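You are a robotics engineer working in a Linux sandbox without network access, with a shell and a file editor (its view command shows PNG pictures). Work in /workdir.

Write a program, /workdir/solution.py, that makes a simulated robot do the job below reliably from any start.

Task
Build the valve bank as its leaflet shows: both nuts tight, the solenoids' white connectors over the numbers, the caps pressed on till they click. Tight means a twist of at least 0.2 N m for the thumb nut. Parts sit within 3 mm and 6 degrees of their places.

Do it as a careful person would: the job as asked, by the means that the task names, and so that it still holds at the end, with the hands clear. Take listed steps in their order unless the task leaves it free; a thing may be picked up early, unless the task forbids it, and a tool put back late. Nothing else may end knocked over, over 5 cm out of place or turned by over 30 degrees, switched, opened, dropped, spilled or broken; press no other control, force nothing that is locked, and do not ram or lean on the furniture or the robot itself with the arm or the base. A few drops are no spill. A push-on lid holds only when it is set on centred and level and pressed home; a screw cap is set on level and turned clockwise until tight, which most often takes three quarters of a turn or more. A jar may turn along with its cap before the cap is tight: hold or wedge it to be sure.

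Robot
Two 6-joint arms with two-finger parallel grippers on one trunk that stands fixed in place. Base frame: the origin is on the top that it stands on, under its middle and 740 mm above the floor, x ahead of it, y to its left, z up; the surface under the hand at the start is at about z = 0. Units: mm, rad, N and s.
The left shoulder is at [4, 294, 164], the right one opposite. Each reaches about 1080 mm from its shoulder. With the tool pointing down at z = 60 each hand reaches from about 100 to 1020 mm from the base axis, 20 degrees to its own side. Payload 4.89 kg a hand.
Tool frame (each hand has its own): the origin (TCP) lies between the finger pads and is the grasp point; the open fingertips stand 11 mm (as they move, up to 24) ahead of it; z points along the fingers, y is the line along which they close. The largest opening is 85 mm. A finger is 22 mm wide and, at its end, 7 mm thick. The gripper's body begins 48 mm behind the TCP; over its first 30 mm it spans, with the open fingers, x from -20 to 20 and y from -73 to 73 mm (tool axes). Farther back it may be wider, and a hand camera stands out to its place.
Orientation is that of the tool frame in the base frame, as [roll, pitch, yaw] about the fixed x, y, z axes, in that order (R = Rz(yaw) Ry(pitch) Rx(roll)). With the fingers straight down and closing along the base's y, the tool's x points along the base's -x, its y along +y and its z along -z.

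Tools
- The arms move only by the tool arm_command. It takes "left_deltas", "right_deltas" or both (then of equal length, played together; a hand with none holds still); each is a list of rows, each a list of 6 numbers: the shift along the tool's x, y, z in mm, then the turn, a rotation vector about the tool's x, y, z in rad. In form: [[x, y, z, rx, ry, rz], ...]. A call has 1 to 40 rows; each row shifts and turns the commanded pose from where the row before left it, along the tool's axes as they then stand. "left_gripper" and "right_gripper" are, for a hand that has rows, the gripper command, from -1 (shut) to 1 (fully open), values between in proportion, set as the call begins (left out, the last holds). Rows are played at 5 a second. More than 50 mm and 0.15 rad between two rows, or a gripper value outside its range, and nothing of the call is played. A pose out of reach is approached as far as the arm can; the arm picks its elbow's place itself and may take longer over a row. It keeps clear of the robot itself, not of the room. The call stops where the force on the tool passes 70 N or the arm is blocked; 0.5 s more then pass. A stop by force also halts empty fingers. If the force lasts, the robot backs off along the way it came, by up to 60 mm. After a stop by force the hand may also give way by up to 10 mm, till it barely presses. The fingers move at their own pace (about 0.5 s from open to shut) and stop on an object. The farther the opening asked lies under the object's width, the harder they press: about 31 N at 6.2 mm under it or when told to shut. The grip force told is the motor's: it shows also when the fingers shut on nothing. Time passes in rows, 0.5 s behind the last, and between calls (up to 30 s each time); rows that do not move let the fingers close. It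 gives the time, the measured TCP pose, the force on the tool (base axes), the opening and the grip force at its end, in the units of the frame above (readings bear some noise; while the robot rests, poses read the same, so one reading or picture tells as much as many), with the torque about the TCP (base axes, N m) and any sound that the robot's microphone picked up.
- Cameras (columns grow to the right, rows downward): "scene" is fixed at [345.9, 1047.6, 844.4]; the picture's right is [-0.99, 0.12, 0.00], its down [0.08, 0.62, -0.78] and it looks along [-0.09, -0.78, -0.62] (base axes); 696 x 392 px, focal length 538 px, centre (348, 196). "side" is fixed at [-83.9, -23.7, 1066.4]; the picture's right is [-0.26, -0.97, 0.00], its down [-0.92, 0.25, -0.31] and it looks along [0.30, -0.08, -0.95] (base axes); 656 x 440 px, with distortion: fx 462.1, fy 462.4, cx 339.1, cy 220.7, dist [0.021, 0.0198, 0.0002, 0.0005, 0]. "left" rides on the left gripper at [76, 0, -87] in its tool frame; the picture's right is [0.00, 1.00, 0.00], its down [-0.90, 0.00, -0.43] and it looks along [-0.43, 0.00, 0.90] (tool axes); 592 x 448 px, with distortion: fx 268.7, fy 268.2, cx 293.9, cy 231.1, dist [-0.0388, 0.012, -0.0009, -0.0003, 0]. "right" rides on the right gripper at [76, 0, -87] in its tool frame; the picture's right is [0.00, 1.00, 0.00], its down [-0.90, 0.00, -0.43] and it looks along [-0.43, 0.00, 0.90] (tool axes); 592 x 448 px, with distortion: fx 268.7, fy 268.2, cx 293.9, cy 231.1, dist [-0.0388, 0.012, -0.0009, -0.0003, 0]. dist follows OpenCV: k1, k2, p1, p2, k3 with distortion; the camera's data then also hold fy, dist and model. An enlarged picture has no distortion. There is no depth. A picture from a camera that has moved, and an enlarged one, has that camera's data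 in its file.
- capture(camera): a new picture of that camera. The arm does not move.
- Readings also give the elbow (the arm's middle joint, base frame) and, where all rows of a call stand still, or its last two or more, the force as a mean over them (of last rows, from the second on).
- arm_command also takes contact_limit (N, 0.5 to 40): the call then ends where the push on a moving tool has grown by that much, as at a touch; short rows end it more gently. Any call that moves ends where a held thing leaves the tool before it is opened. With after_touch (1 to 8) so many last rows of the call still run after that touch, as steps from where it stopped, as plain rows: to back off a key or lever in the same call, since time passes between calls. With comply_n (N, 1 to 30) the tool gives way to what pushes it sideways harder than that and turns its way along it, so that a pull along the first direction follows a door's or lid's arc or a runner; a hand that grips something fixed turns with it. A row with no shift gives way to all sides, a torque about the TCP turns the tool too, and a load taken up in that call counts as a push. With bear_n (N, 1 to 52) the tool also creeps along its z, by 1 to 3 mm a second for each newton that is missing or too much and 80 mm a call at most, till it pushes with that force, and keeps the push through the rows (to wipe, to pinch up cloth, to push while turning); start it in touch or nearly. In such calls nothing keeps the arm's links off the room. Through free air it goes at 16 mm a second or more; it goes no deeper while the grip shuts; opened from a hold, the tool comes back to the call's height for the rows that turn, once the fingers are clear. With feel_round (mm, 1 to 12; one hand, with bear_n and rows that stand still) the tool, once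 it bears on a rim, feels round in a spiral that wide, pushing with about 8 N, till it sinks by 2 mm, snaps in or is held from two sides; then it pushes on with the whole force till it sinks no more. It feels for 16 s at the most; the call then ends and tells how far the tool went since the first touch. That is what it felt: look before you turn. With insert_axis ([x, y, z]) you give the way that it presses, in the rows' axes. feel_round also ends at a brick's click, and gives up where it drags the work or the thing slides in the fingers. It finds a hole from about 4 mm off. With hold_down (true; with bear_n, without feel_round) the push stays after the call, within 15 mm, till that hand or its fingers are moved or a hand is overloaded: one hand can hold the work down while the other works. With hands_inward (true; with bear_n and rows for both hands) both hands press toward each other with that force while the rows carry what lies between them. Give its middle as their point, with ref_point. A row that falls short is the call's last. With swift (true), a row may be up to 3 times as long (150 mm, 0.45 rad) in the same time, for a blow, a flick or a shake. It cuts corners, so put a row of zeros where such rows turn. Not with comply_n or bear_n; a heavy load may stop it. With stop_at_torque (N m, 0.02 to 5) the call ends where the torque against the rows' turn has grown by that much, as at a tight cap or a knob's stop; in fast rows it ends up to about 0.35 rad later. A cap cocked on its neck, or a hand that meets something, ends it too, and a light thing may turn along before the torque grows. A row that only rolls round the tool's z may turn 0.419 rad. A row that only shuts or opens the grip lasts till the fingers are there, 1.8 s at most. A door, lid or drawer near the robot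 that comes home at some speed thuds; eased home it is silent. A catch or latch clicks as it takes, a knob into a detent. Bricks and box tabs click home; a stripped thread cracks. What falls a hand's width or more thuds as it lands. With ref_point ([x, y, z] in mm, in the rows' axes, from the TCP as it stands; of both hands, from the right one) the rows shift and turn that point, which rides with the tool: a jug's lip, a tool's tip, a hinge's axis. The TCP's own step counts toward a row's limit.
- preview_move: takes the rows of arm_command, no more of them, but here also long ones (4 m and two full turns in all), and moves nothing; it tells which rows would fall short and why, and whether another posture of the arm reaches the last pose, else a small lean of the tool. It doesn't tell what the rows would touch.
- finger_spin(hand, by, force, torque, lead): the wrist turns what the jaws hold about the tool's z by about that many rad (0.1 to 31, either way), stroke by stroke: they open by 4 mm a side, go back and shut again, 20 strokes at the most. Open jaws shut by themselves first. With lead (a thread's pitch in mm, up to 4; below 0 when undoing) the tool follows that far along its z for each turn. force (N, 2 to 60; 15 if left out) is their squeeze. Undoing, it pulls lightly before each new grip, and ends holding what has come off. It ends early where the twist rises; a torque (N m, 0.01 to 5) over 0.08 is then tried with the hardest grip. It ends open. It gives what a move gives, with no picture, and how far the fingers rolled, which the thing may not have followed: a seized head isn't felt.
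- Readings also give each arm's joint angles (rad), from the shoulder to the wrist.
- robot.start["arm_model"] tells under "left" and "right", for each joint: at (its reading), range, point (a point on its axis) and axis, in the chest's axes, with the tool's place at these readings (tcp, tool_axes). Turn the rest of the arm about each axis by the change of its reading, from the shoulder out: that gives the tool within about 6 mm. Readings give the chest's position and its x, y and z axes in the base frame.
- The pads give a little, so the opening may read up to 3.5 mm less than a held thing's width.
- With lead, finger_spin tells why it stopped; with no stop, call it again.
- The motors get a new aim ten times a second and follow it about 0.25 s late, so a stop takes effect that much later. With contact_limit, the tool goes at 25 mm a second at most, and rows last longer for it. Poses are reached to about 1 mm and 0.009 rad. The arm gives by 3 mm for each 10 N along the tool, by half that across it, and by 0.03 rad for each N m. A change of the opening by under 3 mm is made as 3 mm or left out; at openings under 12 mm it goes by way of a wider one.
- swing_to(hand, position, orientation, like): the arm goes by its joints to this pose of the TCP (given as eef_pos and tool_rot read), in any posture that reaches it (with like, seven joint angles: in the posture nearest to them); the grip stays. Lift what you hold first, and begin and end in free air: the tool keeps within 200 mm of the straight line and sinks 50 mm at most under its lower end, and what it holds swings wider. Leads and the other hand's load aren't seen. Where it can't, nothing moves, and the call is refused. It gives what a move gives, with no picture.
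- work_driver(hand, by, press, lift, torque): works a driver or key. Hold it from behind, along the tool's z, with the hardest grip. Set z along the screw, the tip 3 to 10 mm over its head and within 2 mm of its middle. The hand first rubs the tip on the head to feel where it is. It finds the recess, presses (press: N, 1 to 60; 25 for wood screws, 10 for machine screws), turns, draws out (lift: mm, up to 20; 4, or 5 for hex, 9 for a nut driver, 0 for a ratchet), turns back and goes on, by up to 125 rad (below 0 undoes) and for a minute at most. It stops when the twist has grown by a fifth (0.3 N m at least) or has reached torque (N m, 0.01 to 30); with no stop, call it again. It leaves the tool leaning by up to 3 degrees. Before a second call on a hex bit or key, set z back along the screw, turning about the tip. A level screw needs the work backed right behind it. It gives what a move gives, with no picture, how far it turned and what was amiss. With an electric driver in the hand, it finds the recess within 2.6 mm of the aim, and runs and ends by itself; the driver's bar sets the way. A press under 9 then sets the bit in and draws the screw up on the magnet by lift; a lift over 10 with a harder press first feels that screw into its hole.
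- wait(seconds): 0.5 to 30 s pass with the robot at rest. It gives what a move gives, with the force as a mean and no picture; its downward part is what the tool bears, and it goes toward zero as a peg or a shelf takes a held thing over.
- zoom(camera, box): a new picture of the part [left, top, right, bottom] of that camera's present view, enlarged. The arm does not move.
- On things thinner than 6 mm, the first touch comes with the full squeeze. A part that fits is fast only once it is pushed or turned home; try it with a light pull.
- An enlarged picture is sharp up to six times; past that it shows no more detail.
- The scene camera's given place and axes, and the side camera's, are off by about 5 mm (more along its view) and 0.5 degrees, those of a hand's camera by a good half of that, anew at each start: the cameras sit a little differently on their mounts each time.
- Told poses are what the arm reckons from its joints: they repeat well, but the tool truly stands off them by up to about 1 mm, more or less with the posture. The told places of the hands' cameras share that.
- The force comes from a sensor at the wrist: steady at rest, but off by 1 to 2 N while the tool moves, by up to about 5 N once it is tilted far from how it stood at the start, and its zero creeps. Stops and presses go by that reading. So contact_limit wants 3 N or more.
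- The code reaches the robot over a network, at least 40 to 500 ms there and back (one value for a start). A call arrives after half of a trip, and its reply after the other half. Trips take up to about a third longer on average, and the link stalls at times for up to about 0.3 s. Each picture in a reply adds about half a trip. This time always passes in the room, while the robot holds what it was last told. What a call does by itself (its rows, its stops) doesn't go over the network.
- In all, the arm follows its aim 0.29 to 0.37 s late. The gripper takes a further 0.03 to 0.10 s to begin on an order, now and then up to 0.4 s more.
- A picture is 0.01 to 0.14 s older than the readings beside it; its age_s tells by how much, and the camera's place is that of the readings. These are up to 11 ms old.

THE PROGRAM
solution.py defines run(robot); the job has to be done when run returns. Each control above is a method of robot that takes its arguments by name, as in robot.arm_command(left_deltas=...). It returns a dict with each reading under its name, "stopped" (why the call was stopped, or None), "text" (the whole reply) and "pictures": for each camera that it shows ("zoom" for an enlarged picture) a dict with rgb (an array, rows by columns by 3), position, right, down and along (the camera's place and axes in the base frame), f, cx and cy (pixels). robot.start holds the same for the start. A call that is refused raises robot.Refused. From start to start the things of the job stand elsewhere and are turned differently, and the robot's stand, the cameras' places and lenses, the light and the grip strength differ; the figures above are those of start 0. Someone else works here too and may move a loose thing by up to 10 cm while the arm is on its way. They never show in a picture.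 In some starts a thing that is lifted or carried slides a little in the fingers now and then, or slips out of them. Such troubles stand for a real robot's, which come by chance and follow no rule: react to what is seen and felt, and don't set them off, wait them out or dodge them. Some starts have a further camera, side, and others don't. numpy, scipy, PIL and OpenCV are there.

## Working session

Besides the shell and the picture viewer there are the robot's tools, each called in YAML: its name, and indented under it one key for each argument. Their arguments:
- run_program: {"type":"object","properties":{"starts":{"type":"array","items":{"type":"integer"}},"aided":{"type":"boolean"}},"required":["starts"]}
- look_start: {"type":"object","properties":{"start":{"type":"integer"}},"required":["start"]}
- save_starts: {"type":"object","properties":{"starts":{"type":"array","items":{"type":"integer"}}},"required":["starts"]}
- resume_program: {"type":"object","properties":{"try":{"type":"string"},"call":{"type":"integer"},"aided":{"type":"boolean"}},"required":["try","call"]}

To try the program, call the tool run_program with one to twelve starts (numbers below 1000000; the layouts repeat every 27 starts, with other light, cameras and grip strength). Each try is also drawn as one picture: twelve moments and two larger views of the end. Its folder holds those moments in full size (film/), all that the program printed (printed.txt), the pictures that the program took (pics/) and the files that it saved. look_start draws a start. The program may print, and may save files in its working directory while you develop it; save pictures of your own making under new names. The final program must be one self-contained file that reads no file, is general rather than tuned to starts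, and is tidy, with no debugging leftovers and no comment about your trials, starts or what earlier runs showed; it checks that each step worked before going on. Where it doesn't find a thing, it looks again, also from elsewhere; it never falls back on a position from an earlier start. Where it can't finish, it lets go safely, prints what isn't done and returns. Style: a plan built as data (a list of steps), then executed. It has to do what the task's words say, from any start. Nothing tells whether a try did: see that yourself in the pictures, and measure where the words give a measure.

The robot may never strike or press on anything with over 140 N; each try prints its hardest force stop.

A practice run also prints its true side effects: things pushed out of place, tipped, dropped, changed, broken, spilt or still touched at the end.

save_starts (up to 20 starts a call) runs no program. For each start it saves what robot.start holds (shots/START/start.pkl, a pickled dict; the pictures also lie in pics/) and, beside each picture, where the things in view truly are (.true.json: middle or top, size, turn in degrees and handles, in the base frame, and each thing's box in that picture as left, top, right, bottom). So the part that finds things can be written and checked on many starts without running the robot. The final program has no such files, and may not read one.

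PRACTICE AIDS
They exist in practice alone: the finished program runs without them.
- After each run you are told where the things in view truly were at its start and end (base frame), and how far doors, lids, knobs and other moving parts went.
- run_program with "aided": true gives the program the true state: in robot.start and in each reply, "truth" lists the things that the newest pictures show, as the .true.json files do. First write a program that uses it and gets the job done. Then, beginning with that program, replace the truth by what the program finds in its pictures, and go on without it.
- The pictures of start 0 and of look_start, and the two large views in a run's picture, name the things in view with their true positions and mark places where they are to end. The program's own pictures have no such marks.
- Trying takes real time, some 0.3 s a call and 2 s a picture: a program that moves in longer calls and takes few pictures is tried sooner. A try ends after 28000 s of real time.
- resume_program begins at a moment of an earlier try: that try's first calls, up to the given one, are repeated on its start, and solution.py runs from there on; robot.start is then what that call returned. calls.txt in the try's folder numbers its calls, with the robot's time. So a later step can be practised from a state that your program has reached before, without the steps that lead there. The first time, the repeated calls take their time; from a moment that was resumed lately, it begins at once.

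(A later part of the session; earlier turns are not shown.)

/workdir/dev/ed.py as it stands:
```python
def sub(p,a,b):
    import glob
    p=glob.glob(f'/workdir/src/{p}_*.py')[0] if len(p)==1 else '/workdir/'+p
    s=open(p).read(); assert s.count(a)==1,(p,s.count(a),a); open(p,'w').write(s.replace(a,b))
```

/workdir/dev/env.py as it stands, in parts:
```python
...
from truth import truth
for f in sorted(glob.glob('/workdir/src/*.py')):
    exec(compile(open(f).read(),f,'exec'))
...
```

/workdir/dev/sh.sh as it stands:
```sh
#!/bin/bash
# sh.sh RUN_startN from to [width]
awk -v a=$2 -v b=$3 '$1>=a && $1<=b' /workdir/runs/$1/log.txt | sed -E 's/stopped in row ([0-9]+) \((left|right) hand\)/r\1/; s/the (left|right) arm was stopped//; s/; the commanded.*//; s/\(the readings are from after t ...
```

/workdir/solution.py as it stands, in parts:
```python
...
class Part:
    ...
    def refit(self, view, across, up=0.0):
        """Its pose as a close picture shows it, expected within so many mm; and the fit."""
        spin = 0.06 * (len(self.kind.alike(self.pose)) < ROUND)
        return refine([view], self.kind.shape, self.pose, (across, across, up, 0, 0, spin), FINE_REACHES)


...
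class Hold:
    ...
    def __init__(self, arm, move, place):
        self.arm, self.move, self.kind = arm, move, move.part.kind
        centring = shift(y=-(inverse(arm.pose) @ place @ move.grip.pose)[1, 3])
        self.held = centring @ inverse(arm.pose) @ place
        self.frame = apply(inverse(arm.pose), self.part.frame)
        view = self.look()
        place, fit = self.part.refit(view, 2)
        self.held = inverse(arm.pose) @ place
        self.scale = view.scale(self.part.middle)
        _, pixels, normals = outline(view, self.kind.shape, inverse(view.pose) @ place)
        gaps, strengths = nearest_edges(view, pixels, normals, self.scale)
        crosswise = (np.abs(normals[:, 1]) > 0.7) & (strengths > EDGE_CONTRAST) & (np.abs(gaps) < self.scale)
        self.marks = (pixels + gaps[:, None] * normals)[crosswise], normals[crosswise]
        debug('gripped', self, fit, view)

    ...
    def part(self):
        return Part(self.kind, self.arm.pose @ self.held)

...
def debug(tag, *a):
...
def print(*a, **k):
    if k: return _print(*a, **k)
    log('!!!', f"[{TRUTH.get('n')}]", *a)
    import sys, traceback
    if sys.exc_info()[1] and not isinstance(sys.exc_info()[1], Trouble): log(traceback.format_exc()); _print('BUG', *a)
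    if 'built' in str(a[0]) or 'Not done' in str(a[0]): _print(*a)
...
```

```bash
cd /workdir; cat src/l_job.py
```

```text
# ---------------------------------------------------------------- the actions of a step

# Once its `actions` are through, a step's part stands at `seat`, in the manifold's frame.
# On its way down there it meets the bank at the height `entry`.
Step = namedtuple('Step', 'title actions kind seat entry')
DEPTH_TOLERANCE, CAP_HEIGHT = 3.5, 16.0
PITCH, ROLL_ROW, ROLL_END, TIGHT = 1.0, 0.41, 2.9, 0.2
SLOW_ROLL = [0, 0, 0, 0, 0, 0.06]


def fetch(bench, step):
    """Gets a part into the fingers in a grip that suits its seat, by way of free spots if need be."""
    seat = bench.manifold @ step.seat
    bench.open_seat = Part(step.kind, seat)
    for _ in range(8):
        move = approach(bench, step.kind, seat)
        with bench.trying(move.place @ move.grip.pose):
            take(bench, move)
        if move.goal is None:
            return
        lift(bench)
        set_down(bench)
    raise Trouble(f'no {step.kind.name} can be got into a good grip')


def offer(bench, step):
    """Brings the held part right over its seat, unless it is a nut that is on its thread already."""
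    arm, hold = bench.arm, bench.hold
    if is_threaded(bench):
        return
    lift(bench)
    seat = bench.manifold @ step.seat
    crowding, place = onto_seat(bench, arm, step.kind, hold.grip, seat, SLACK)
    with bench.trying(place @ hold.grip.pose):
        if not np.isfinite(crowding):
            raise Trouble(f'there is no room at the seat of the {step.kind.name}')
        over = shift(z=step.entry + 10 - seat[2, 3]) @ place @ hold.grip.pose
        bench.travel(shift(z=STEM_TOP + 30 - step.entry) @ over)
        if arm.probe(over, 8):
            raise Trouble(f'something is in the way over the seat of the {step.kind.name}')
    if hold.has_slid():
        raise Trouble(f'the {step.kind.name} has slid in the fingers')
    view = bench.look(but=MANIFOLD)
    view.screens.append(hold.part.thing)
    manifold, fit = refine([view], MANIFOLD, bench.manifold, (2, 2, 0, 0, 0, 0.01), FINE_REACHES)
    debug('manifold', manifold, fit, view)
    if fit.support < 0.5:
        raise Trouble('the manifold does not show where it should be')
    over, bench.manifold = manifold @ inverse(bench.manifold) @ over, manifold
    arm.glide(over, 50)
    arm.settle(over)


def lower(bench, step):
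    """Lowers the held part onto its seat; where it catches, it is eased or felt in."""
    arm, hold = bench.arm, bench.hold
    level = step.seat[2, 3]
    tolerance = np.clip(0.3 * (step.entry - level), DEPTH_TOLERANCE, 2 * DEPTH_TOLERANCE)
    arm.heard.clear()
    arm.probe(shift(z=level - DEPTH_TOLERANCE - hold.part.pose[2, 3]) @ arm.aim, TOUCH_FORCE)
    for options in ({'comply_n': 3}, {'feel_round': 4}, {'comply_n': 3}):
        tool = arm.bear(6 if step.kind in (NUT, CAP) else 10, **options)
        debug('left', (tool @ hold.held)[2, 3] - level)
        if not grips_part(arm, hold.grip):
            raise Trouble(f'the {step.kind.name} has slipped out of the fingers')
        if (tool @ hold.held)[2, 3] < level + tolerance:
            return
    raise Trouble(f'the {step.kind.name} does not go onto its seat')


def release(bench, step):
    let_go(bench)


def start_thread(bench, step):
    """Turns the held nut onto its thread under a light push, and tries it with a pull."""
    arm = bench.arm
    axis = shift(*bench.hold.held[:2, 3])
    row = untwist(axis @ twist([0, 0, PITCH * ROW_TURN / (2 * PI), 0, 0, ROW_TURN]) @ inverse(axis))
    count = np.clip(int((ROLL_END + arm.side * arm.joints[5]) / ROW_TURN), 1, ROWS_A_CALL)
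    arm.play([row] * count, bear_n=5, stop_at_torque=TIGHT)
    arm.aim = arm.pose
    debug('started')
    if not is_threaded(bench):
        raise Trouble('the thumb nut has not caught its thread')
    debug('pulled')


def roll_rows(arm, way):
    """Rows that roll the hand as far as it goes, following the thread: clockwise for a way of 1."""
    count = int((ROLL_END + way * arm.side * arm.joints[5]) / ROLL_ROW)
    return [way * ROLL_ROW * np.array([0, 0, PITCH / (2 * PI), 0, 0, 1])] * max(count, 0)


def grip_anew(arm, grip):
    """Rolls the open hand back round a nut, and shuts it."""
    arm.grip(grip.opening)
    rows = roll_rows(arm, -1)
    if rows and arm.play(rows):
        raise Trouble('the hand met something as it rolled back')
    arm.grip(0)
    if not grips_part(arm, grip):
        raise Trouble('the thumb nut is not between the fingers')


def wrench(arm):
    """Whether a gripped nut resists a tight twist; if so, it is turned on well past that."""
    slack = arm.torque
    stopped = arm.play([SLOW_ROLL] * 20, stop_at_torque=1.1 * TIGHT)
    debug('check', stopped)
    if not (stopped and 'torque grew' in stopped):
        return False
    for _ in range(6):
        arm.play([SLOW_ROLL] * 6)
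        debug('wrench', None)
        if arm.torque - slack > 1.6 * TIGHT:
            break
    return True


def screw_tight(bench, step):
    """Runs a started nut down its thread stroke by stroke, and wrenches it tight."""
    arm, grip = bench.arm, next(grips(NUT, [UPRIGHT], [0.0], ROOMY))
    tool = hand_pose((bench.manifold @ step.seat @ grip.pose)[:3, 3] + PITCH * UP, heading(arm.aim) + PI)
    arm.glide(shift(z=arm.aim[2, 3] - tool[2, 3]) @ tool, 50, grip.opening)
    if arm.probe(tool, TOUCH_FORCE):
        raise Trouble('the fingers came down on something at the thumb nut')
    arm.settle(tool, turn_within=1)
    for _ in range(14):
        grip_anew(arm, grip)
        stopped = arm.play(roll_rows(arm, 1), stop_at_torque=TIGHT)
        debug('stroke', stopped)
        if stopped:
            grip_anew(arm, grip)
            if wrench(arm):
                arm.grip(grip.opening)
                return
    raise Trouble('the thumb nut does not get tight')


def press_on(bench, step):
    """Presses the cap on its stem with the shut fingertips, till it clicks."""
    arm = bench.arm
    top = (bench.manifold @ step.seat @ shift(z=CAP_HEIGHT))[:3, 3]
    arm.withdraw(22)
    arm.grip(0)
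    arm.glide(hand_pose(top + (tip_ahead(0) + 6) * UP, heading(arm.aim) + PI), 50)
    arm.probe(shift(z=-12) @ arm.aim, 4, speed=10)
    for force in (26, 34, 44):
        arm.bear(force)
        debug('press', force, arm.pose[2, 3] - tip_ahead(0))
        if any('snap' in sound or 'click' in sound for sound in arm.heard):
            arm.withdraw(10)
            arm.grip(40)
            return
    raise Trouble('the cap does not click')


def confirm(bench, step):
    """Looks whether a part sits where the step was to leave it, and lists it as fitted."""
    lift(bench)
    part = Part(step.kind, bench.manifold @ step.seat)
    seen = bench.seen_on_seat(part)
    if seen is None:
        raise Trouble(f'the {step.kind.name} does not show on its seat')
    off = untwist(inverse(part.pose) @ seen.pose)
    if norm(off[:3]) > 4 or abs(off[5]) > 0.06:
        bench.note(seen)
        raise Trouble(f'the {step.kind.name} does not sit right')
    bench.fitted.append(part)


# ---------------------------------------------------------------- the job

SEAT = (fetch, offer, lower, release, confirm)
THREAD = (fetch, offer, lower, start_thread, release)
TIGHTEN = (screw_tight, confirm)
CLICK = (fetch, offer, lower, release, press_on, confirm)
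PATIENCE = 24


def make_plan(solenoids):
    """The leaflet's steps, with the solenoids in the order of the stations."""
    stations = list(enumerate(STATIONS, 1))
    plan = [Step(f'cartridge into bore {n}', SEAT, CARTRIDGE, shift(x, 0, 22), DECK) for n, x in stations]
    plan += [Step('clamp bar over the stems', SEAT, BAR, shift(z=BAR_TOP - 8), STEM_TOP)]
    for n, x in enumerate(STUDS, 1):
        plan += [Step(f'thumb nut onto stud {n}', THREAD, NUT, shift(x, 0, STUD_TOP - 0.7), STUD_TOP),
                 Step(f'thumb nut {n} tight', TIGHTEN, NUT, shift(x, 0, BAR_TOP), STUD_TOP)]
    plan += [Step(f'{kind.name} onto station {n}', SEAT, kind, shift(x, 0, BAR_TOP), STEM_TOP)
             for kind, (n, x) in zip(solenoids, stations)]
    plan += [Step(f'cap onto station {n}', CLICK, CAP, shift(x, 0, 91.7), STEM_TOP) for n, x in stations]
    return plan


def survey(arms):
    """Gets to know the bench, if need be anew with the other hand; returns it and the plan."""
    for attempt in range(4):
        bench = Bench(*(arms[::-1] if attempt % 2 else arms))
        try:
            bench.raise_hands()
            bench.find_fixtures()
            bench.swap()
            bench.calibrate()
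            return bench, make_plan(bench.read_leaflet())
        except Exception as trouble:
            print(f'Survey: {trouble}')
    return None, None


def carry_out(bench, step):
    """Does one step, beginning it anew after each mishap; returns whether it is done.

    After an impasse all the loose things are sought afresh, and the hand makes do with less room.
    """
    patience, is_stuck, bench.leeway = PATIENCE, False, 0.0
    while patience > 0:
        try:
            if patience < PATIENCE:
                recover(bench)
            if is_stuck:
                bench.loose = []
            for action in step.actions:
                action(bench, step)
            return True
        except Exception as trouble:
            print(f'{step.title}: {trouble}')
            is_stuck = isinstance(trouble, Impasse)
            patience -= 5 if is_stuck else 1
            bench.leeway = SLACK if is_stuck else bench.leeway
    return False


def stand_clear(bench):
    """Sets down what is still held, and parks the working arm beside the other."""
    for _ in range(4):
        try:
            recover(bench)
            bench.swap()
            return
        except Exception as trouble:
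            print(f'Standing clear: {trouble}')


def run(robot):
    bench, plan = survey([Arm(robot, name) for name in SIDES])
    if bench is None:
        print('Not done: the whole valve bank, as the bench could not be made out.')
        return
    while plan and carry_out(bench, plan[0]):
        debug('done', plan[0])
        plan.pop(0)
    stand_clear(bench)
    print(f'Not done: {", ".join(step.title for step in plan)}.' if plan else 'The valve bank is built.')
```

```bash
cd /workdir; cat runs/037_start156/printed.txt | head -30; dev/sh.sh 037_start156 1800 2250 170 | head -90
```

```text
The valve bank is built.
 1806 [488] near080 right black solenoid w 46 lean 0.00 [361.2 -86.2 -1.1] fit [0.3 0.2] s 0.95 dz -1.1 None
 1821 [494] gripped081 w 46.1 g 42.9 fit [0.2 0.5] s 0.95 off [-0.5 0.1 1. ] slide [ 0.4 -0.6] 0.4 s 0.92 None
 1842 [499] gauge082 w 46.1 still 0.90 of 81 med 0.05 slide [ 0.5 -0.7] 0.6 s 0.82 None
 1845 [500] manifold083 [ 253.58 -104.82 0. ] [-0.21 -1.68 -0. ] s 0.88 191
 1855 [503] r6: TOUCH 
 1862 [504] left 25.3 tcp [ 248.4 -103.1 116.2] F [-0.7, 4.8, -0.1] Tz 0.03 w 46.1 g 42.5 q5 -0.90
 1958 [506] left -1.3 tcp [ 248.4 -101.2 90. ] F [-2.4, -8.0, 4.8] Tz -0.04 w 46.1 g 42.9 q5 -0.83
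 1969 [509] confirm084 [ 0.34 1.93 -0.96] yaw -3.8 s 0.91 160 None
 1969 !!! [509] black solenoid onto station 2: the black solenoid does not sit right
 1986 [516] mouth085 black solenoid facing 0.94 contrast 0.20 None
 1995 [518] near086 right black solenoid w 46 lean 0.00 [ 254.4 -101.7 56.7] fit [0.2 0.2] s 0.92 dz 0.0 None
 2011 [522] gripped087 w 46.1 g 42.0 fit [-0.1 0.6] s 0.81 off [-0.4 0.2 1. ] slide [ 0.9 -1. ] 0.6 s 0.91 None
 2027 [527] gauge088 w 46.1 still 0.90 of 79 med 0.09 slide [ 0.8 -0.9] 0.6 s 0.84 None
 2030 [528] manifold089 [ 254.15 -104.77 0. ] [0.57 0.05 0. ] s 0.93 187
 2038 [530] r6: TOUCH 
 2044 [531] left 23.6 tcp [ 248.1 -102.7 114.6] F [-1.2, 3.7, -0.1] Tz 0.03 w 46.1 g 42.8 q5 -0.90
 2112 [532] left -1.4 tcp [ 249. -101.9 89.8] F [-8.1, 7.8, 4.7] Tz 0.07 w 46.1 g 43.0 q5 -0.84
 2120 [535] confirm090 [ 0.54 1.02 -0.69] yaw -4.2 s 0.93 156 None
 2120 !!! [535] black solenoid onto station 2: the black solenoid does not sit right
 2131 [542] mouth091 black solenoid facing 0.94 contrast 0.36 None
 2138 [544] near092 right black solenoid w 46 lean 0.00 [ 254.8 -102.4 57. ] fit [0. 0.1] s 0.87 dz 0.0 None
 2150 [548] gripped093 w 46.1 g 42.7 fit [0.1 0. ] s 0.86 off [ 0.5 -0.1 0.6] slide [ 0.2 -0.2] 0.6 s 0.88 None
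 2170 [553] gauge094 w 46.1 still 0.90 of 80 med 0.10 slide [0.1 0. ] 0.6 s 0.83 None
 2173 [554] manifold095 [ 253.86 -104.44 0. ] [-0.29 0.33 -0. ] s 0.84 187
 2181 [556] r7: TOUCH 
 2188 [557] left 13.4 tcp [ 247.8 -102.3 103.9] F [-1.0, 0.6, -1.4] Tz 0.01 w 46.1 g 42.7 q5 -0.91
 2210 [558] r5: it sank and bears again, or is held from two sides 
 2210 [558] left -0.5 tcp [ 248.4 -101. 90. ] F [-2.0, -1.0, -0.1] Tz -0.01 w 46.1 g 42.6 q5 -0.91
 2219 [561] confirm096 [ 0.52 2.04 -0.12] yaw 0.5 s 0.90 178 None
 2219 [561] === DONE black solenoid onto station 2 t 1019.3
 2234 id 97 green [ 407. -454.] -> ('green solenoid', ([ 401.8, -460.1, 16. ]), 0, -7, 1.18)
 2240 [567] mouth098 green solenoid facing 0.94 contrast 0.08 None
 2247 [569] near099 right green solenoid w 46 lean 0.00 [ 402.5 -454.4 0. ] fit [-0.1 -0.2] s 0.98 dz -0.0 None
```

```bash
cd /workdir; python3 - <<'E'
import sys; sys.path.insert(0,'dev')
from ed import sub
sub('k', """        place, fit = self.part.refit(view, 2)
        self.held""", """        place, fit = self.part.refit(view, 2)
        self.held""")
E
cat > dev/final.py <<'E'
import glob, re, py_compile
s = ''.join(open(p).read() for p in sorted(glob.glob('/workdir/src/*.py')))
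s = ''.join(l for l in s.splitlines(True) if not l.strip().startswith('debug('))
a = "        place, fit = self.part.refit(view, 2)\n        self.held"
assert s.count(a) == 1
s = s.replace(a, a.replace('fit =', '_ ='))
assert 'debug' not in s
open('/workdir/solution.py', 'w').write(s); py_compile.compile('/workdir/solution.py', doraise=True); print('final built', s.count('\n'), 'lines')
E
python3 dev/final.py
cat > tmp/lint.py <<'E'
import ast, re, collections
src=open('/workdir/solution.py').read(); t=ast.parse(src)
loads=collections.Counter(n.id for n in ast.walk(t) if isinstance(n,ast.Name) and isinstance(n.ctx,ast.Load))
attrs=collections.Counter(n.attr for n in ast.walk(t) if isinstance(n,ast.Attribute) and isinstance(n.ctx,ast.Load))
for n in t.body:
    names=[]
    if isinstance(n,(ast.FunctionDef,ast.ClassDef)): names=[n.name]
    elif isinstance(n,ast.Assign): names=[m.id for x in n.targets for m in ast.walk(x) if isinstance(m,ast.Name)]
    elif isinstance(n,(ast.Import,ast.ImportFrom)): names=[(a.asname or a.name) for a in n.names]
    for k in names:
        if not loads[k]: print('unused global',k)
    if isinstance(n,ast.ClassDef):
        for m in n.body:
            if isinstance(m,ast.FunctionDef) and not attrs[m.name] and not m.name.startswith('__'): print('unused method',n.name,m.name)
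for n in ast.walk(t):
    if isinstance(n,ast.Attribute) and isinstance(n.ctx,ast.Store) and not attrs[n.attr]: print('unused attr',n.attr,n.lineno)
    if isinstance(n,ast.FunctionDef):
        st={m.id for m in ast.walk(n) if isinstance(m,ast.Name) and isinstance(m.ctx,ast.Store)}|{a.arg for a in n.args.args}
        ld={m.id for m in ast.walk(n) if isinstance(m,ast.Name) and isinstance(m.ctx,ast.Load)}
        for k in st-ld-{'_','self'}: print('unused local',n.name,k)
print('longest line',max(map(len,src.splitlines())))
import builtins
defined=set(dir(builtins))|{m.id for m in ast.walk(t) if isinstance(m,ast.Name) and isinstance(m.ctx,ast.Store)}|{m.name for m in ast.walk(t) if isinstance(m,(ast.FunctionDef,ast.ClassDef))}|{m.arg for m in ast.walk(t) if isinstance(m,ast.arg)}|{(a.asname or a.name) for n in ast.walk(t) if isinstance(n,(ast.Import,ast.ImportFrom)) for a in n.names}|{h.name for h in ast.walk(t) if isinstance(h,ast.ExceptHandler)}
print('undefined',set(loads)-defined)
print(re.findall(r'.*(?:start \d|trial|earlier run|TODO|open\().*',src))
E
python3 tmp/lint.py; grep -n '^# ----' -B3 solution.py | head -70
```

```text
final built 2120 lines
unused global run
unused local release step
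unused local start_thread step
unused local erase mask
longest line 116
undefined set()
[]
32-    """No way on is in sight, so that many more attempts are of no use."""
33-
34-
35:# ---------------------------------------------------------------- poses
--
88-    return shift(*position) @ turn(z=yaw) @ turn(y=PI - lean)
89-
90-
91:# ---------------------------------------------------------------- shapes
--
223-        return points[seen], tangents[seen]
224-
225-
226:# ---------------------------------------------------------------- pictures
--
374-                    np.maximum(spreads, 1e-4), reaches)
375-    return shape.moved(pose, fit.values), fit
376-
377:# ---------------------------------------------------------------- the robot's build
--
464-    + [[81, 0, -98, 20], [55, 0, -114, 9]], float)
465-
466-
467:# ---------------------------------------------------------------- clearance and routes
--
612-                yield route
613-
614-
615:# ---------------------------------------------------------------- one arm
--
804-        return view
805-
806-
807:# ---------------------------------------------------------------- the things of the job
--
941-KINDS = [BAR, RACK, BAR_REST, *PARTS[1:]]
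942-
943-
944:# ---------------------------------------------------------------- finding things
--
1256-
1257-
1258-
1259:# ---------------------------------------------------------------- the bench
--
1543-        return chosen
1544-
1545-
1546:# ---------------------------------------------------------------- choosing how to take a part
--
1715-    return move
1716-
1717-
1718:# ---------------------------------------------------------------- taking and setting down
--
1873-        set_down(bench)
1874-
1875-
1876:# ---------------------------------------------------------------- the actions of a step
--
2037-    bench.fitted.append(part)
2038-
2039-
2040:# ---------------------------------------------------------------- the job
```

```bash
cd /workdir; python3 - <<'E'
p='dev/final.py'; s=open(p).read()
s=s.replace("assert 'debug' not in s", "s = re.sub(r'\\n+(# -{20})', r'\\n\\n\\n\\1', s)\nassert 'debug' not in s")
open(p,'w').write(s)
E
python3 dev/final.py; python3 tmp/lint.py; cp solution.py tmp/final_038.py
```

```text
final built 2120 lines
unused global run
unused local release step
unused local start_thread step
unused local erase mask
longest line 116
undefined set()
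[]
```

run_program:
  starts: [162,163,165,166,167,168,169,170,171,173,174,175]

```text
start 162: the program ran to its end; ended at 912 s after 578 calls; force stops 0; side effects: none; picture: runs/038_start162/film.png
truly, at the start (base frame, mm): valve cartridge middle [312.0, 61.0, 39.0], turned -15.0 degrees; valve cartridge middle [350.0, 248.0, 39.0], turned -160.0 degrees; valve cartridge middle [339.0, 133.0, 39.0], turned 61.0 degrees; clamp bar middle [200.0, 259.0, 18.0], turned -91.0 degrees; red solenoid middle [163.0, -322.0, 16.0], turned -3.0 degrees; black solenoid middle [326.0, -61.0, 16.0], turned -104.0 degrees; green solenoid middle [361.0, -431.0, 16.0], turned -128.0 degrees; thumb nut middle [47.0, -130.0, 9.0], turned -53.0 degrees; thumb nut middle [228.0, -246.0, 9.0], turned -14.0 degrees; solenoid cap middle [137.0, -264.0, 8.0], turned 153.0 degrees; solenoid cap middle [322.0, -118.0, 8.0], turned -91.0 degrees; solenoid cap middle [13.0, -76.0, 8.0], turned -72.0 degrees; valve bank leaflet middle [485.0, -53.0, 133.0], turned -92.0 degrees; stock carton middle [549.0, -370.0, 50.0], turned -89.0 degrees; stock carton middle [549.0, -550.0, 65.0], turned -90.0 degrees; stock carton middle [549.0, 264.0, 45.0], turned -91.0 degrees
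truly, at the end (base frame, mm): valve cartridge middle [204.0, -1.0, 61.0], turned -89.0 degrees; valve cartridge middle [204.0, -105.0, 61.0], turned -116.0 degrees; valve cartridge middle [204.0, -53.0, 61.0], turned 77.0 degrees; clamp bar middle [204.0, -52.0, 54.0], turned -90.0 degrees; red solenoid middle [199.0, -1.0, 74.0], turned -90.0 degrees; black solenoid middle [198.0, -52.0, 74.0], turned -90.0 degrees; green solenoid middle [198.0, -105.0, 74.0], turned -90.0 degrees; thumb nut middle [204.0, -153.0, 67.0], turned -59.0 degrees; thumb nut middle [204.0, 47.0, 67.0], turned 106.0 degrees; solenoid cap middle [204.0, -53.0, 100.0], turned 152.0 degrees; solenoid cap middle [204.0, -1.0, 99.0], turned -32.0 degrees; solenoid cap middle [205.0, -105.0, 100.0], turned -118.0 degrees
The valve bank is built.

start 163: the program ran to its end; ended at 889 s after 585 calls; force stops 0; side effects: none; picture: runs/038_start163/film.png
truly, at the start (base frame, mm): valve cartridge middle [306.0, 152.0, 39.0], turned -131.0 degrees; valve cartridge middle [164.0, 65.0, 39.0], turned 115.0 degrees; valve cartridge middle [241.0, 301.0, 39.0], turned 60.0 degrees; clamp bar middle [120.0, 229.0, 18.0], turned -55.0 degrees; red solenoid middle [247.0, -360.0, 16.0], turned 145.0 degrees; black solenoid middle [373.0, -222.0, 16.0], turned 93.0 degrees; green solenoid middle [344.0, -342.0, 16.0], turned -1.0 degrees; thumb nut middle [177.0, -242.0, 9.0], turned 35.0 degrees; thumb nut middle [296.0, -298.0, 9.0], turned 72.0 degrees; solenoid cap middle [378.0, -14.0, 8.0], turned -47.0 degrees; solenoid cap middle [324.0, -84.0, 8.0], turned 132.0 degrees; solenoid cap middle [394.0, -77.0, 8.0], turned -168.0 degrees; stock carton middle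 [599.0, 314.0, 45.0], turned -91.0 degrees; valve bank leaflet middle [528.0, -3.0, 133.0], turned -90.0 degrees; stock carton middle [599.0, -320.0, 50.0], turned -90.0 degrees; stock carton middle [599.0, 494.0, 60.0], turned -90.0 degrees
truly, at the end (base frame, mm): valve cartridge middle [254.0, -3.0, 61.0], turned -118.0 degrees; valve cartridge middle [254.0, -55.0, 61.0], turned 130.0 degrees; valve cartridge middle [254.0, 49.0, 61.0], turned -60.0 degrees; clamp bar middle [253.0, -4.0, 54.0], turned -90.0 degrees; red solenoid middle [247.0, 49.0, 74.0], turned -90.0 degrees; black solenoid middle [248.0, -4.0, 74.0], turned -90.0 degrees; green solenoid middle [248.0, -56.0, 74.0], turned -90.0 degrees; thumb nut middle [254.0, -103.0, 67.0], turned -67.0 degrees; thumb nut middle [254.0, 97.0, 67.0], turned 102.0 degrees; solenoid cap middle [254.0, 49.0, 100.0], turned 133.0 degrees; solenoid cap middle [254.0, -56.0, 100.0], turned -139.0 degrees; solenoid cap middle [254.0, -3.0, 100.0], turned 146.0 degrees
clamp bar over the stems: the clamp bar has slid in the fingers
thumb nut onto stud 2: the left arm was stopped: stopped in row 7 (left hand): the held thing left the tool; the commanded pose is now the measured one
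thumb nut onto stud 2: the thumb nut has slid in the fingers
The valve bank is built.

start 165: the program ran to its end; ended at 783 s after 538 calls; force stops 0; side effects: none; picture: runs/038_start165/film.png
truly, at the start (base frame, mm): valve cartridge middle [392.0, 192.0, 39.0], turned 177.0 degrees; valve cartridge middle [384.0, 79.0, 39.0], turned -21.0 degrees; valve cartridge middle [388.0, -124.0, 39.0], turned 76.0 degrees; clamp bar middle [174.0, 204.0, 18.0], turned -73.0 degrees; red solenoid middle [212.0, -501.0, 16.0], turned -93.0 degrees; black solenoid middle [151.0, -174.0, 16.0], turned -39.0 degrees; green solenoid middle [329.0, -276.0, 16.0], turned 117.0 degrees; thumb nut middle [271.0, -374.0, 9.0], turned 75.0 degrees; thumb nut middle [98.0, -262.0, 9.0], turned -19.0 degrees; solenoid cap middle [164.0, -30.0, 8.0], turned -73.0 degrees; solenoid cap middle [349.0, -408.0, 8.0], turned 74.0 degrees; solenoid cap middle [375.0, -607.0, 8.0], turned -50.0 degrees; valve bank leaflet middle [537.0, -103.0, 133.0], turned -91.0 degrees; stock carton middle [599.0, 214.0, 45.0], turned -91.0 degrees; stock carton middle [599.0, 394.0, 60.0], turned -90.0 degrees; cartridge rack middle [327.0, 197.0, 10.0], turned -90.0 degrees
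truly, at the end (base frame, mm): valve cartridge middle [254.0, -155.0, 61.0], turned 178.0 degrees; valve cartridge middle [254.0, -51.0, 61.0], turned -66.0 degrees; valve cartridge middle [254.0, -103.0, 61.0], turned 121.0 degrees; clamp bar middle [253.0, -102.0, 54.0], turned -90.0 degrees; red solenoid middle [248.0, -51.0, 74.0], turned -90.0 degrees; black solenoid middle [248.0, -104.0, 74.0], turned -91.0 degrees; green solenoid middle [248.0, -155.0, 74.0], turned -91.0 degrees; thumb nut middle [254.0, -3.0, 67.0], turned -168.0 degrees; thumb nut middle [254.0, -203.0, 67.0], turned 63.0 degrees; solenoid cap middle [254.0, -103.0, 99.0], turned -13.0 degrees; solenoid cap middle [254.0, -155.0, 99.0], turned 74.0 degrees; solenoid cap middle [254.0, -51.0, 99.0], turned 129.0 degrees
black solenoid onto station 2: the black solenoid is no longer where it was seen
The valve bank is built.

start 166: the program ran to its end; ended at 768 s after 536 calls; force stops 0; side effects: none; picture: runs/038_start166/film.png
truly, at the start (base frame, mm): valve cartridge middle [346.0, 58.0, 39.0], turned -139.0 degrees; valve cartridge middle [319.0, 164.0, 39.0], turned 118.0 degrees; valve cartridge middle [361.0, -6.0, 39.0], turned 130.0 degrees; clamp bar middle [245.0, 312.0, 18.0], turned -84.0 degrees; red solenoid middle [300.0, -278.0, 16.0], turned -69.0 degrees; black solenoid middle [77.0, -174.0, 16.0], turned -130.0 degrees; green solenoid middle [188.0, -11.0, 16.0], turned 82.0 degrees; thumb nut middle [334.0, -333.0, 9.0], turned 95.0 degrees; thumb nut middle [275.0, -380.0, 9.0], turned 168.0 degrees; solenoid cap middle [209.0, -394.0, 8.0], turned -11.0 degrees; solenoid cap middle [135.0, -40.0, 8.0], turned -154.0 degrees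; solenoid cap middle [290.0, -200.0, 8.0], turned 110.0 degrees; stock carton middle [599.0, 314.0, 45.0], turned -91.0 degrees; valve bank leaflet middle [543.0, -1.0, 133.0], turned -89.0 degrees; stock carton middle [599.0, -320.0, 50.0], turned -89.0 degrees; cartridge rack middle [327.0, 297.0, 10.0], turned -90.0 degrees
truly, at the end (base frame, mm): valve cartridge middle [254.0, -55.0, 61.0], turned -140.0 degrees; valve cartridge middle [254.0, 49.0, 61.0], turned -2.0 degrees; valve cartridge middle [254.0, -3.0, 61.0], turned 166.0 degrees; clamp bar middle [253.0, -2.0, 54.0], turned -90.0 degrees; red solenoid middle [248.0, 50.0, 74.0], turned -90.0 degrees; black solenoid middle [248.0, -3.0, 74.0], turned -90.0 degrees; green solenoid middle [248.0, -54.0, 74.0], turned -90.0 degrees; thumb nut middle [254.0, 97.0, 67.0], turned 136.0 degrees; thumb nut middle [254.0, -103.0, 67.0], turned -70.0 degrees; solenoid cap middle [254.0, -55.0, 100.0], turned 33.0 degrees; solenoid cap middle [254.0, -3.0, 100.0], turned -168.0 degrees; solenoid cap middle [254.0, 49.0, 99.0], turned 20.0 degrees
The valve bank is built.

start 167: the program ran to its end; ended at 859 s after 613 calls; force stops 0; side effects: none; picture: runs/038_start167/film.png
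truly, at the start (base frame, mm): valve cartridge middle [359.0, 172.0, 39.0], turned -118.0 degrees; valve cartridge middle [68.0, -41.0, 39.0], turned -97.0 degrees; valve cartridge middle [293.0, -24.0, 39.0], turned -10.0 degrees; clamp bar middle [163.0, 233.0, 18.0], turned -96.0 degrees; red solenoid middle [181.0, -387.0, 16.0], turned 111.0 degrees; black solenoid middle [239.0, -505.0, 16.0], turned 41.0 degrees; green solenoid middle [321.0, -206.0, 16.0], turned -32.0 degrees; thumb nut middle [276.0, -413.0, 9.0], turned 133.0 degrees; thumb nut middle [220.0, -333.0, 9.0], turned -93.0 degrees; solenoid cap middle [347.0, -494.0, 8.0], turned 168.0 degrees; solenoid cap middle [350.0, -53.0, 8.0], turned -27.0 degrees; solenoid cap middle [351.0, -355.0, 8.0], turned -101.0 degrees; valve bank leaflet middle [478.0, -103.0, 133.0], turned -90.0 degrees; stock carton middle [549.0, 214.0, 45.0], turned -91.0 degrees; stock carton middle [549.0, -600.0, 65.0], turned -90.0 degrees; cartridge rack middle [277.0, 197.0, 10.0], turned -90.0 degrees
truly, at the end (base frame, mm): valve cartridge middle [204.0, -103.0, 61.0], turned -73.0 degrees; valve cartridge middle [204.0, -155.0, 61.0], turned -127.0 degrees; valve cartridge middle [204.0, -51.0, 61.0], turned -129.0 degrees; clamp bar middle [203.0, -104.0, 54.0], turned -90.0 degrees; red solenoid middle [198.0, -51.0, 74.0], turned -90.0 degrees; black solenoid middle [198.0, -104.0, 74.0], turned -90.0 degrees; green solenoid middle [198.0, -155.0, 74.0], turned -90.0 degrees; thumb nut middle [204.0, -203.0, 67.0], turned 78.0 degrees; thumb nut middle [204.0, -3.0, 67.0], turned 24.0 degrees; solenoid cap middle [204.0, -155.0, 99.0], turned -147.0 degrees; solenoid cap middle [204.0, -103.0,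 100.0], turned -73.0 degrees; solenoid cap middle [204.0, -51.0, 99.0], turned -147.0 degrees
thumb nut onto stud 2: the fingers missed the thumb nut
The valve bank is built.

start 168: the program ran to its end; ended at 1072 s after 748 calls; force stops 0; side effects: none; picture: runs/038_start168/film.png
truly, at the start (base frame, mm): valve cartridge middle [144.0, 107.0, 39.0], turned -56.0 degrees; valve cartridge middle [352.0, -15.0, 39.0], turned 54.0 degrees; valve cartridge middle [347.0, -119.0, 39.0], turned -23.0 degrees; clamp bar middle [216.0, 200.0, 18.0], turned -89.0 degrees; red solenoid middle [325.0, -265.0, 16.0], turned -114.0 degrees; black solenoid middle [148.0, -276.0, 16.0], turned 20.0 degrees; green solenoid middle [134.0, -66.0, 16.0], turned -71.0 degrees; thumb nut middle [285.0, -441.0, 9.0], turned 53.0 degrees; thumb nut middle [427.0, -389.0, 9.0], turned 23.0 degrees; solenoid cap middle [378.0, -536.0, 8.0], turned 39.0 degrees; solenoid cap middle [175.0, -362.0, 8.0], turned -46.0 degrees; solenoid cap middle [377.0, -207.0, 8.0], turned -36.0 degrees; valve bank leaflet middle [519.0, -103.0, 133.0], turned -92.0 degrees; stock carton middle [599.0, 214.0, 45.0], turned -91.0 degrees; cartridge rack middle [327.0, 197.0, 10.0], turned -90.0 degrees; stock carton middle [599.0, -600.0, 65.0], turned -90.0 degrees
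truly, at the end (base frame, mm): valve cartridge middle [254.0, -155.0, 61.0], turned 34.0 degrees; valve cartridge middle [254.0, -51.0, 61.0], turned 102.0 degrees; valve cartridge middle [254.0, -103.0, 61.0], turned 7.0 degrees; clamp bar middle [253.0, -104.0, 54.0], turned 90.0 degrees; red solenoid middle [248.0, -51.0, 74.0], turned -90.0 degrees; black solenoid middle [248.0, -103.0, 74.0], turned -90.0 degrees; green solenoid middle [248.0, -155.0, 74.0], turned -90.0 degrees; thumb nut middle [254.0, -3.0, 67.0], turned 165.0 degrees; thumb nut middle [254.0, -203.0, 67.0], turned -48.0 degrees; solenoid cap middle [254.0, -103.0, 99.0], turned 54.0 degrees; solenoid cap middle [254.0, -155.0, 99.0], turned 13.0 degrees; solenoid cap middle [254.0, -51.0, 100.0], turned -36.0 degrees
cartridge into bore 1: the cartridge has slid in the fingers
cartridge into bore 3: the right arm was stopped: stopped in row 6 (right hand): the held thing left the tool; the commanded pose is now the measured one
cartridge into bore 3: the left arm finds no clear route
clamp bar over the stems: the left arm was stopped: stopped in row 4 (left hand): the held thing left the tool; the commanded pose is now the measured one
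clamp bar over the stems: the left arm was stopped: stopped in row 24 (left hand): the held thing left the tool; the commanded pose is now the measured one
black solenoid onto station 2: the black solenoid has slid in the fingers
The valve bank is built.

start 169: the program ran to its end; ended at 805 s after 570 calls; force stops 0; side effects: none; picture: runs/038_start169/film.png
truly, at the start (base frame, mm): valve cartridge middle [159.0, 52.0, 39.0], turned -170.0 degrees; valve cartridge middle [377.0, 142.0, 39.0], turned 121.0 degrees; valve cartridge middle [350.0, -61.0, 39.0], turned -22.0 degrees; clamp bar middle [212.0, 332.0, 18.0], turned -91.0 degrees; red solenoid middle [313.0, -465.0, 16.0], turned 65.0 degrees; black solenoid middle [249.0, -293.0, 16.0], turned -38.0 degrees; green solenoid middle [386.0, -316.0, 16.0], turned 33.0 degrees; thumb nut middle [340.0, -238.0, 9.0], turned -82.0 degrees; thumb nut middle [63.0, -285.0, 9.0], turned 74.0 degrees; solenoid cap middle [100.0, -6.0, 8.0], turned -30.0 degrees; solenoid cap middle [396.0, -145.0, 8.0], turned 74.0 degrees; solenoid cap middle [346.0, -179.0, 8.0], turned -135.0 degrees; stock carton middle [599.0, -320.0, 50.0], turned -90.0 degrees; stock carton middle [599.0, 314.0, 45.0], turned -91.0 degrees; stock carton middle [599.0, 494.0, 60.0], turned -90.0 degrees; valve bank leaflet middle [528.0, -3.0, 133.0], turned -90.0 degrees
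truly, at the end (base frame, mm): valve cartridge middle [254.0, 49.0, 61.0], turned 70.0 degrees; valve cartridge middle [254.0, -3.0, 61.0], turned 153.0 degrees; valve cartridge middle [254.0, -55.0, 61.0], turned -20.0 degrees; clamp bar middle [254.0, -2.0, 54.0], turned -90.0 degrees; red solenoid middle [248.0, 49.0, 74.0], turned -90.0 degrees; black solenoid middle [248.0, -3.0, 74.0], turned -90.0 degrees; green solenoid middle [248.0, -55.0, 74.0], turned -90.0 degrees; thumb nut middle [254.0, 97.0, 67.0], turned -41.0 degrees; thumb nut middle [254.0, -103.0, 67.0], turned -160.0 degrees; solenoid cap middle [254.0, -55.0, 100.0], turned -90.0 degrees; solenoid cap middle [254.0, -3.0, 99.0], turned 28.0 degrees; solenoid cap middle [254.0, 49.0, 99.0], turned -135.0 degrees
The valve bank is built.

start 170: the program ran to its end; ended at 381 s after 293 calls; force stops 0; side effects: none; picture: runs/038_start170/film.png
truly, at the start (base frame, mm): valve cartridge middle [222.0, 139.0, 45.0], turned -103.0 degrees; valve cartridge middle [94.0, 140.0, 39.0], turned -157.0 degrees; valve cartridge middle [113.0, 306.0, 39.0], turned -127.0 degrees; clamp bar middle [228.0, 311.0, 18.0], turned -89.0 degrees; red solenoid middle [134.0, -117.0, 16.0], turned 125.0 degrees; black solenoid middle [102.0, 6.0, 16.0], turned -95.0 degrees; green solenoid middle [403.0, -388.0, 16.0], turned 86.0 degrees; thumb nut middle [260.0, -275.0, 9.0], turned -152.0 degrees; thumb nut middle [255.0, -387.0, 9.0], turned -14.0 degrees; solenoid cap middle [164.0, 88.0, 8.0], turned 80.0 degrees; solenoid cap middle [267.0, -481.0, 8.0], turned 44.0 degrees; solenoid cap middle [91.0, -262.0, 8.0], turned 149.0 degrees; valve bank leaflet middle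 [504.0, -3.0, 133.0], turned -88.0 degrees; stock carton middle [599.0, -320.0, 50.0], turned -89.0 degrees; stock carton middle [599.0, 314.0, 45.0], turned -91.0 degrees; stock carton middle [599.0, 494.0, 60.0], turned -89.0 degrees
truly, at the end (base frame, mm): valve cartridge middle [254.0, -3.0, 61.0], turned -133.0 degrees; valve cartridge middle [254.0, 49.0, 61.0], turned 84.0 degrees; valve cartridge middle [254.0, -55.0, 61.0], turned -157.0 degrees; clamp bar middle [315.0, 171.0, 18.0], turned -68.0 degrees; red solenoid middle [134.0, -117.0, 16.0], turned 125.0 degrees; black solenoid middle [102.0, 6.0, 16.0], turned -95.0 degrees; green solenoid middle [403.0, -388.0, 16.0], turned 86.0 degrees; thumb nut middle [260.0, -275.0, 9.0], turned -152.0 degrees; thumb nut middle [255.0, -387.0, 9.0], turned -14.0 degrees; solenoid cap middle [164.0, 88.0, 8.0], turned 80.0 degrees; solenoid cap middle [267.0, -481.0, 8.0], turned 44.0 degrees; solenoid cap middle [91.0, -262.0, 8.0], turned 149.0 degrees
clamp bar over the stems: the right arm was stopped: stopped in row 6 (right hand): the held thing left the tool; the commanded pose is now the measured one
clamp bar over the stems: neither hand can get at a clamp bar
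clamp bar over the stems: neither hand can get at a clamp bar
clamp bar over the stems: neither hand can get at a clamp bar
clamp bar over the stems: neither hand can get at a clamp bar
clamp bar over the stems: neither hand can get at a clamp bar
Not done: clamp bar over the stems, thumb nut onto stud 1, thumb nut 1 tight, thumb nut onto stud 2, thumb nut 2 tight, red solenoid onto station 1, black solenoid onto station 2, green solenoid onto station 3, cap onto station 1, cap onto station 2, cap onto station 3.

start 171: the program ran to its end; ended at 848 s after 554 calls; force stops 0; side effects: none; picture: runs/038_start171/film.png
truly, at the start (base frame, mm): valve cartridge middle [226.0, 357.0, 39.0], turned 55.0 degrees; valve cartridge middle [352.0, -147.0, 39.0], turned -152.0 degrees; valve cartridge middle [404.0, 181.0, 39.0], turned -7.0 degrees; clamp bar middle [180.0, 184.0, 18.0], turned -118.0 degrees; red solenoid middle [235.0, -596.0, 16.0], turned -83.0 degrees; black solenoid middle [175.0, -91.0, 16.0], turned 66.0 degrees; green solenoid middle [287.0, -326.0, 16.0], turned 27.0 degrees; thumb nut middle [381.0, -399.0, 9.0], turned 44.0 degrees; thumb nut middle [389.0, -451.0, 9.0], turned -77.0 degrees; solenoid cap middle [390.0, -42.0, 8.0], turned -147.0 degrees; solenoid cap middle [331.0, -504.0, 8.0], turned 91.0 degrees; solenoid cap middle [105.0, -223.0, 8.0], turned 16.0 degrees; stock carton middle [599.0, 394.0, 60.0], turned -90.0 degrees; valve bank leaflet middle [528.0, -103.0, 133.0], turned -90.0 degrees; stock carton middle [599.0, 214.0, 45.0], turned -91.0 degrees; stock carton middle [599.0, -420.0, 50.0], turned -90.0 degrees
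truly, at the end (base frame, mm): valve cartridge middle [254.0, -51.0, 61.0], turned -80.0 degrees; valve cartridge middle [254.0, -103.0, 61.0], turned -123.0 degrees; valve cartridge middle [254.0, -155.0, 61.0], turned 36.0 degrees; clamp bar middle [254.0, -102.0, 54.0], turned -90.0 degrees; red solenoid middle [248.0, -50.0, 74.0], turned -90.0 degrees; black solenoid middle [248.0, -103.0, 74.0], turned -90.0 degrees; green solenoid middle [248.0, -156.0, 74.0], turned -90.0 degrees; thumb nut middle [254.0, -3.0, 67.0], turned 91.0 degrees; thumb nut middle [254.0, -203.0, 67.0], turned 179.0 degrees; solenoid cap middle [254.0, -103.0, 99.0], turned 167.0 degrees; solenoid cap middle [254.0, -155.0, 99.0], turned 106.0 degrees; solenoid cap middle [254.0, -51.0, 100.0], turned 15.0 degrees
thumb nut onto stud 2: the thumb nut is no longer where it was seen
The valve bank is built.

start 173: the program ran to its end; ended at 1099 s after 629 calls; force stops 0; side effects: none; picture: runs/038_start173/film.png
truly, at the start (base frame, mm): valve cartridge middle [371.0, 108.0, 39.0], turned 10.0 degrees; valve cartridge middle [84.0, 203.0, 39.0], turned 119.0 degrees; valve cartridge middle [424.0, 280.0, 39.0], turned -47.0 degrees; clamp bar middle [249.0, 341.0, 18.0], turned -89.0 degrees; red solenoid middle [325.0, -237.0, 16.0], turned -78.0 degrees; black solenoid middle [234.0, -212.0, 16.0], turned 147.0 degrees; green solenoid middle [220.0, -460.0, 16.0], turned -13.0 degrees; thumb nut middle [325.0, -450.0, 9.0], turned -21.0 degrees; thumb nut middle [43.0, -197.0, 9.0], turned -114.0 degrees; solenoid cap middle [78.0, 17.0, 8.0], turned -72.0 degrees; solenoid cap middle [302.0, -291.0, 8.0], turned -5.0 degrees; solenoid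 cap middle [387.0, -341.0, 8.0], turned -59.0 degrees; stock carton middle [599.0, -320.0, 50.0], turned -90.0 degrees; stock carton middle [599.0, 314.0, 45.0], turned -91.0 degrees; valve bank leaflet middle [528.0, -3.0, 133.0], turned -90.0 degrees; stock carton middle [599.0, -500.0, 65.0], turned -90.0 degrees
truly, at the end (base frame, mm): valve cartridge middle [254.0, 49.0, 61.0], turned -1.0 degrees; valve cartridge middle [254.0, -55.0, 61.0], turned 28.0 degrees; clamp bar middle [254.0, -3.0, 54.0], turned -90.0 degrees; red solenoid middle [248.0, 49.0, 74.0], turned -90.0 degrees; black solenoid middle [248.0, -3.0, 74.0], turned -90.0 degrees; green solenoid middle [248.0, -56.0, 74.0], turned -90.0 degrees; thumb nut middle [254.0, 97.0, 67.0], turned 25.0 degrees; thumb nut middle [254.0, -103.0, 67.0], turned 19.0 degrees; solenoid cap middle [254.0, -55.0, 99.0], turned -162.0 degrees; solenoid cap middle [254.0, 49.0, 99.0], turned -95.0 degrees; solenoid cap middle [254.0, -3.0, 100.0], turned -89.0 degrees
green solenoid onto station 3: the green solenoid has slid in the fingers
green solenoid onto station 3: the green solenoid has slid in the fingers
The valve bank is built.

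start 174: the program ran to its end; ended at 757 s after 554 calls; force stops 0; side effects: none; picture: runs/038_start174/film.png
truly, at the start (base frame, mm): valve cartridge middle [326.0, 106.0, 39.0], turned 9.0 degrees; valve cartridge middle [363.0, 302.0, 39.0], turned -50.0 degrees; valve cartridge middle [14.0, 234.0, 39.0], turned -98.0 degrees; clamp bar middle [202.0, 336.0, 18.0], turned -89.0 degrees; red solenoid middle [101.0, -15.0, 16.0], turned 90.0 degrees; black solenoid middle [113.0, 75.0, 16.0], turned -75.0 degrees; green solenoid middle [355.0, -260.0, 16.0], turned -141.0 degrees; thumb nut middle [300.0, -39.0, 9.0], turned -74.0 degrees; thumb nut middle [260.0, -369.0, 9.0], turned 64.0 degrees; solenoid cap middle [94.0, -269.0, 8.0], turned 104.0 degrees; solenoid cap middle [131.0, -313.0, 8.0], turned 128.0 degrees; solenoid cap middle [206.0, -252.0, 8.0], turned 162.0 degrees; stock carton middle [549.0, -270.0, 50.0], turned -90.0 degrees; valve bank leaflet middle [485.0, 43.0, 133.0], turned -91.0 degrees; stock carton middle [549.0, -450.0, 65.0], turned -90.0 degrees; stock carton middle [549.0, 364.0, 45.0], turned -91.0 degrees
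truly, at the end (base frame, mm): valve cartridge middle [204.0, 47.0, 61.0], turned 39.0 degrees; valve cartridge middle [204.0, -5.0, 61.0], turned -6.0 degrees; valve cartridge middle [204.0, 99.0, 61.0], turned 142.0 degrees; clamp bar middle [204.0, 47.0, 54.0], turned -90.0 degrees; red solenoid middle [198.0, 99.0, 74.0], turned -90.0 degrees; black solenoid middle [198.0, 47.0, 74.0], turned -90.0 degrees; green solenoid middle [198.0, -5.0, 74.0], turned -90.0 degrees; thumb nut middle [204.0, 147.0, 67.0], turned -12.0 degrees; thumb nut middle [204.0, -53.0, 67.0], turned -149.0 degrees; solenoid cap middle [204.0, 47.0, 100.0], turned 88.0 degrees; solenoid cap middle [204.0, -5.0, 100.0], turned 159.0 degrees; solenoid cap middle [204.0, 98.0, 100.0], turned -3.0 degrees
The valve bank is built.

start 175: the program ran to its end; ended at 845 s after 568 calls; force stops 0; side effects: none; picture: runs/038_start175/film.png
truly, at the start (base frame, mm): valve cartridge middle [413.0, 422.0, 39.0], turned -24.0 degrees; valve cartridge middle [388.0, 22.0, 39.0], turned -160.0 degrees; valve cartridge middle [426.0, 278.0, 39.0], turned 78.0 degrees; clamp bar middle [189.0, 221.0, 18.0], turned -119.0 degrees; red solenoid middle [267.0, -381.0, 16.0], turned -111.0 degrees; black solenoid middle [311.0, -303.0, 16.0], turned 160.0 degrees; green solenoid middle [314.0, -190.0, 16.0], turned -121.0 degrees; thumb nut middle [90.0, -244.0, 9.0], turned 54.0 degrees; thumb nut middle [303.0, -458.0, 9.0], turned -148.0 degrees; solenoid cap middle [433.0, -287.0, 8.0], turned -52.0 degrees; solenoid cap middle [339.0, 34.0, 8.0], turned -29.0 degrees; solenoid cap middle [163.0, -229.0, 8.0], turned -174.0 degrees; stock carton middle [599.0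, 314.0, 45.0], turned -91.0 degrees; stock carton middle [599.0, 494.0, 60.0], turned -90.0 degrees; valve bank leaflet middle [528.0, -3.0, 133.0], turned -90.0 degrees; stock carton middle [599.0, -320.0, 50.0], turned -90.0 degrees
truly, at the end (base frame, mm): valve cartridge middle [254.0, -55.0, 61.0], turned -68.0 degrees; valve cartridge middle [254.0, 49.0, 61.0], turned 142.0 degrees; valve cartridge middle [254.0, -3.0, 61.0], turned 141.0 degrees; clamp bar middle [254.0, -3.0, 54.0], turned -90.0 degrees; red solenoid middle [248.0, 49.0, 74.0], turned -90.0 degrees; black solenoid middle [248.0, -2.0, 74.0], turned -90.0 degrees; green solenoid middle [248.0, -55.0, 74.0], turned -90.0 degrees; thumb nut middle [254.0, 97.0, 67.0], turned -179.0 degrees; thumb nut middle [254.0, -103.0, 67.0], turned 177.0 degrees; solenoid cap middle [254.0, -54.0, 100.0], turned -143.0 degrees; solenoid cap middle [254.0, -3.0, 99.0], turned 31.0 degrees; solenoid cap middle [254.0, 49.0, 99.0], turned 35.0 degrees
The valve bank is built.
```

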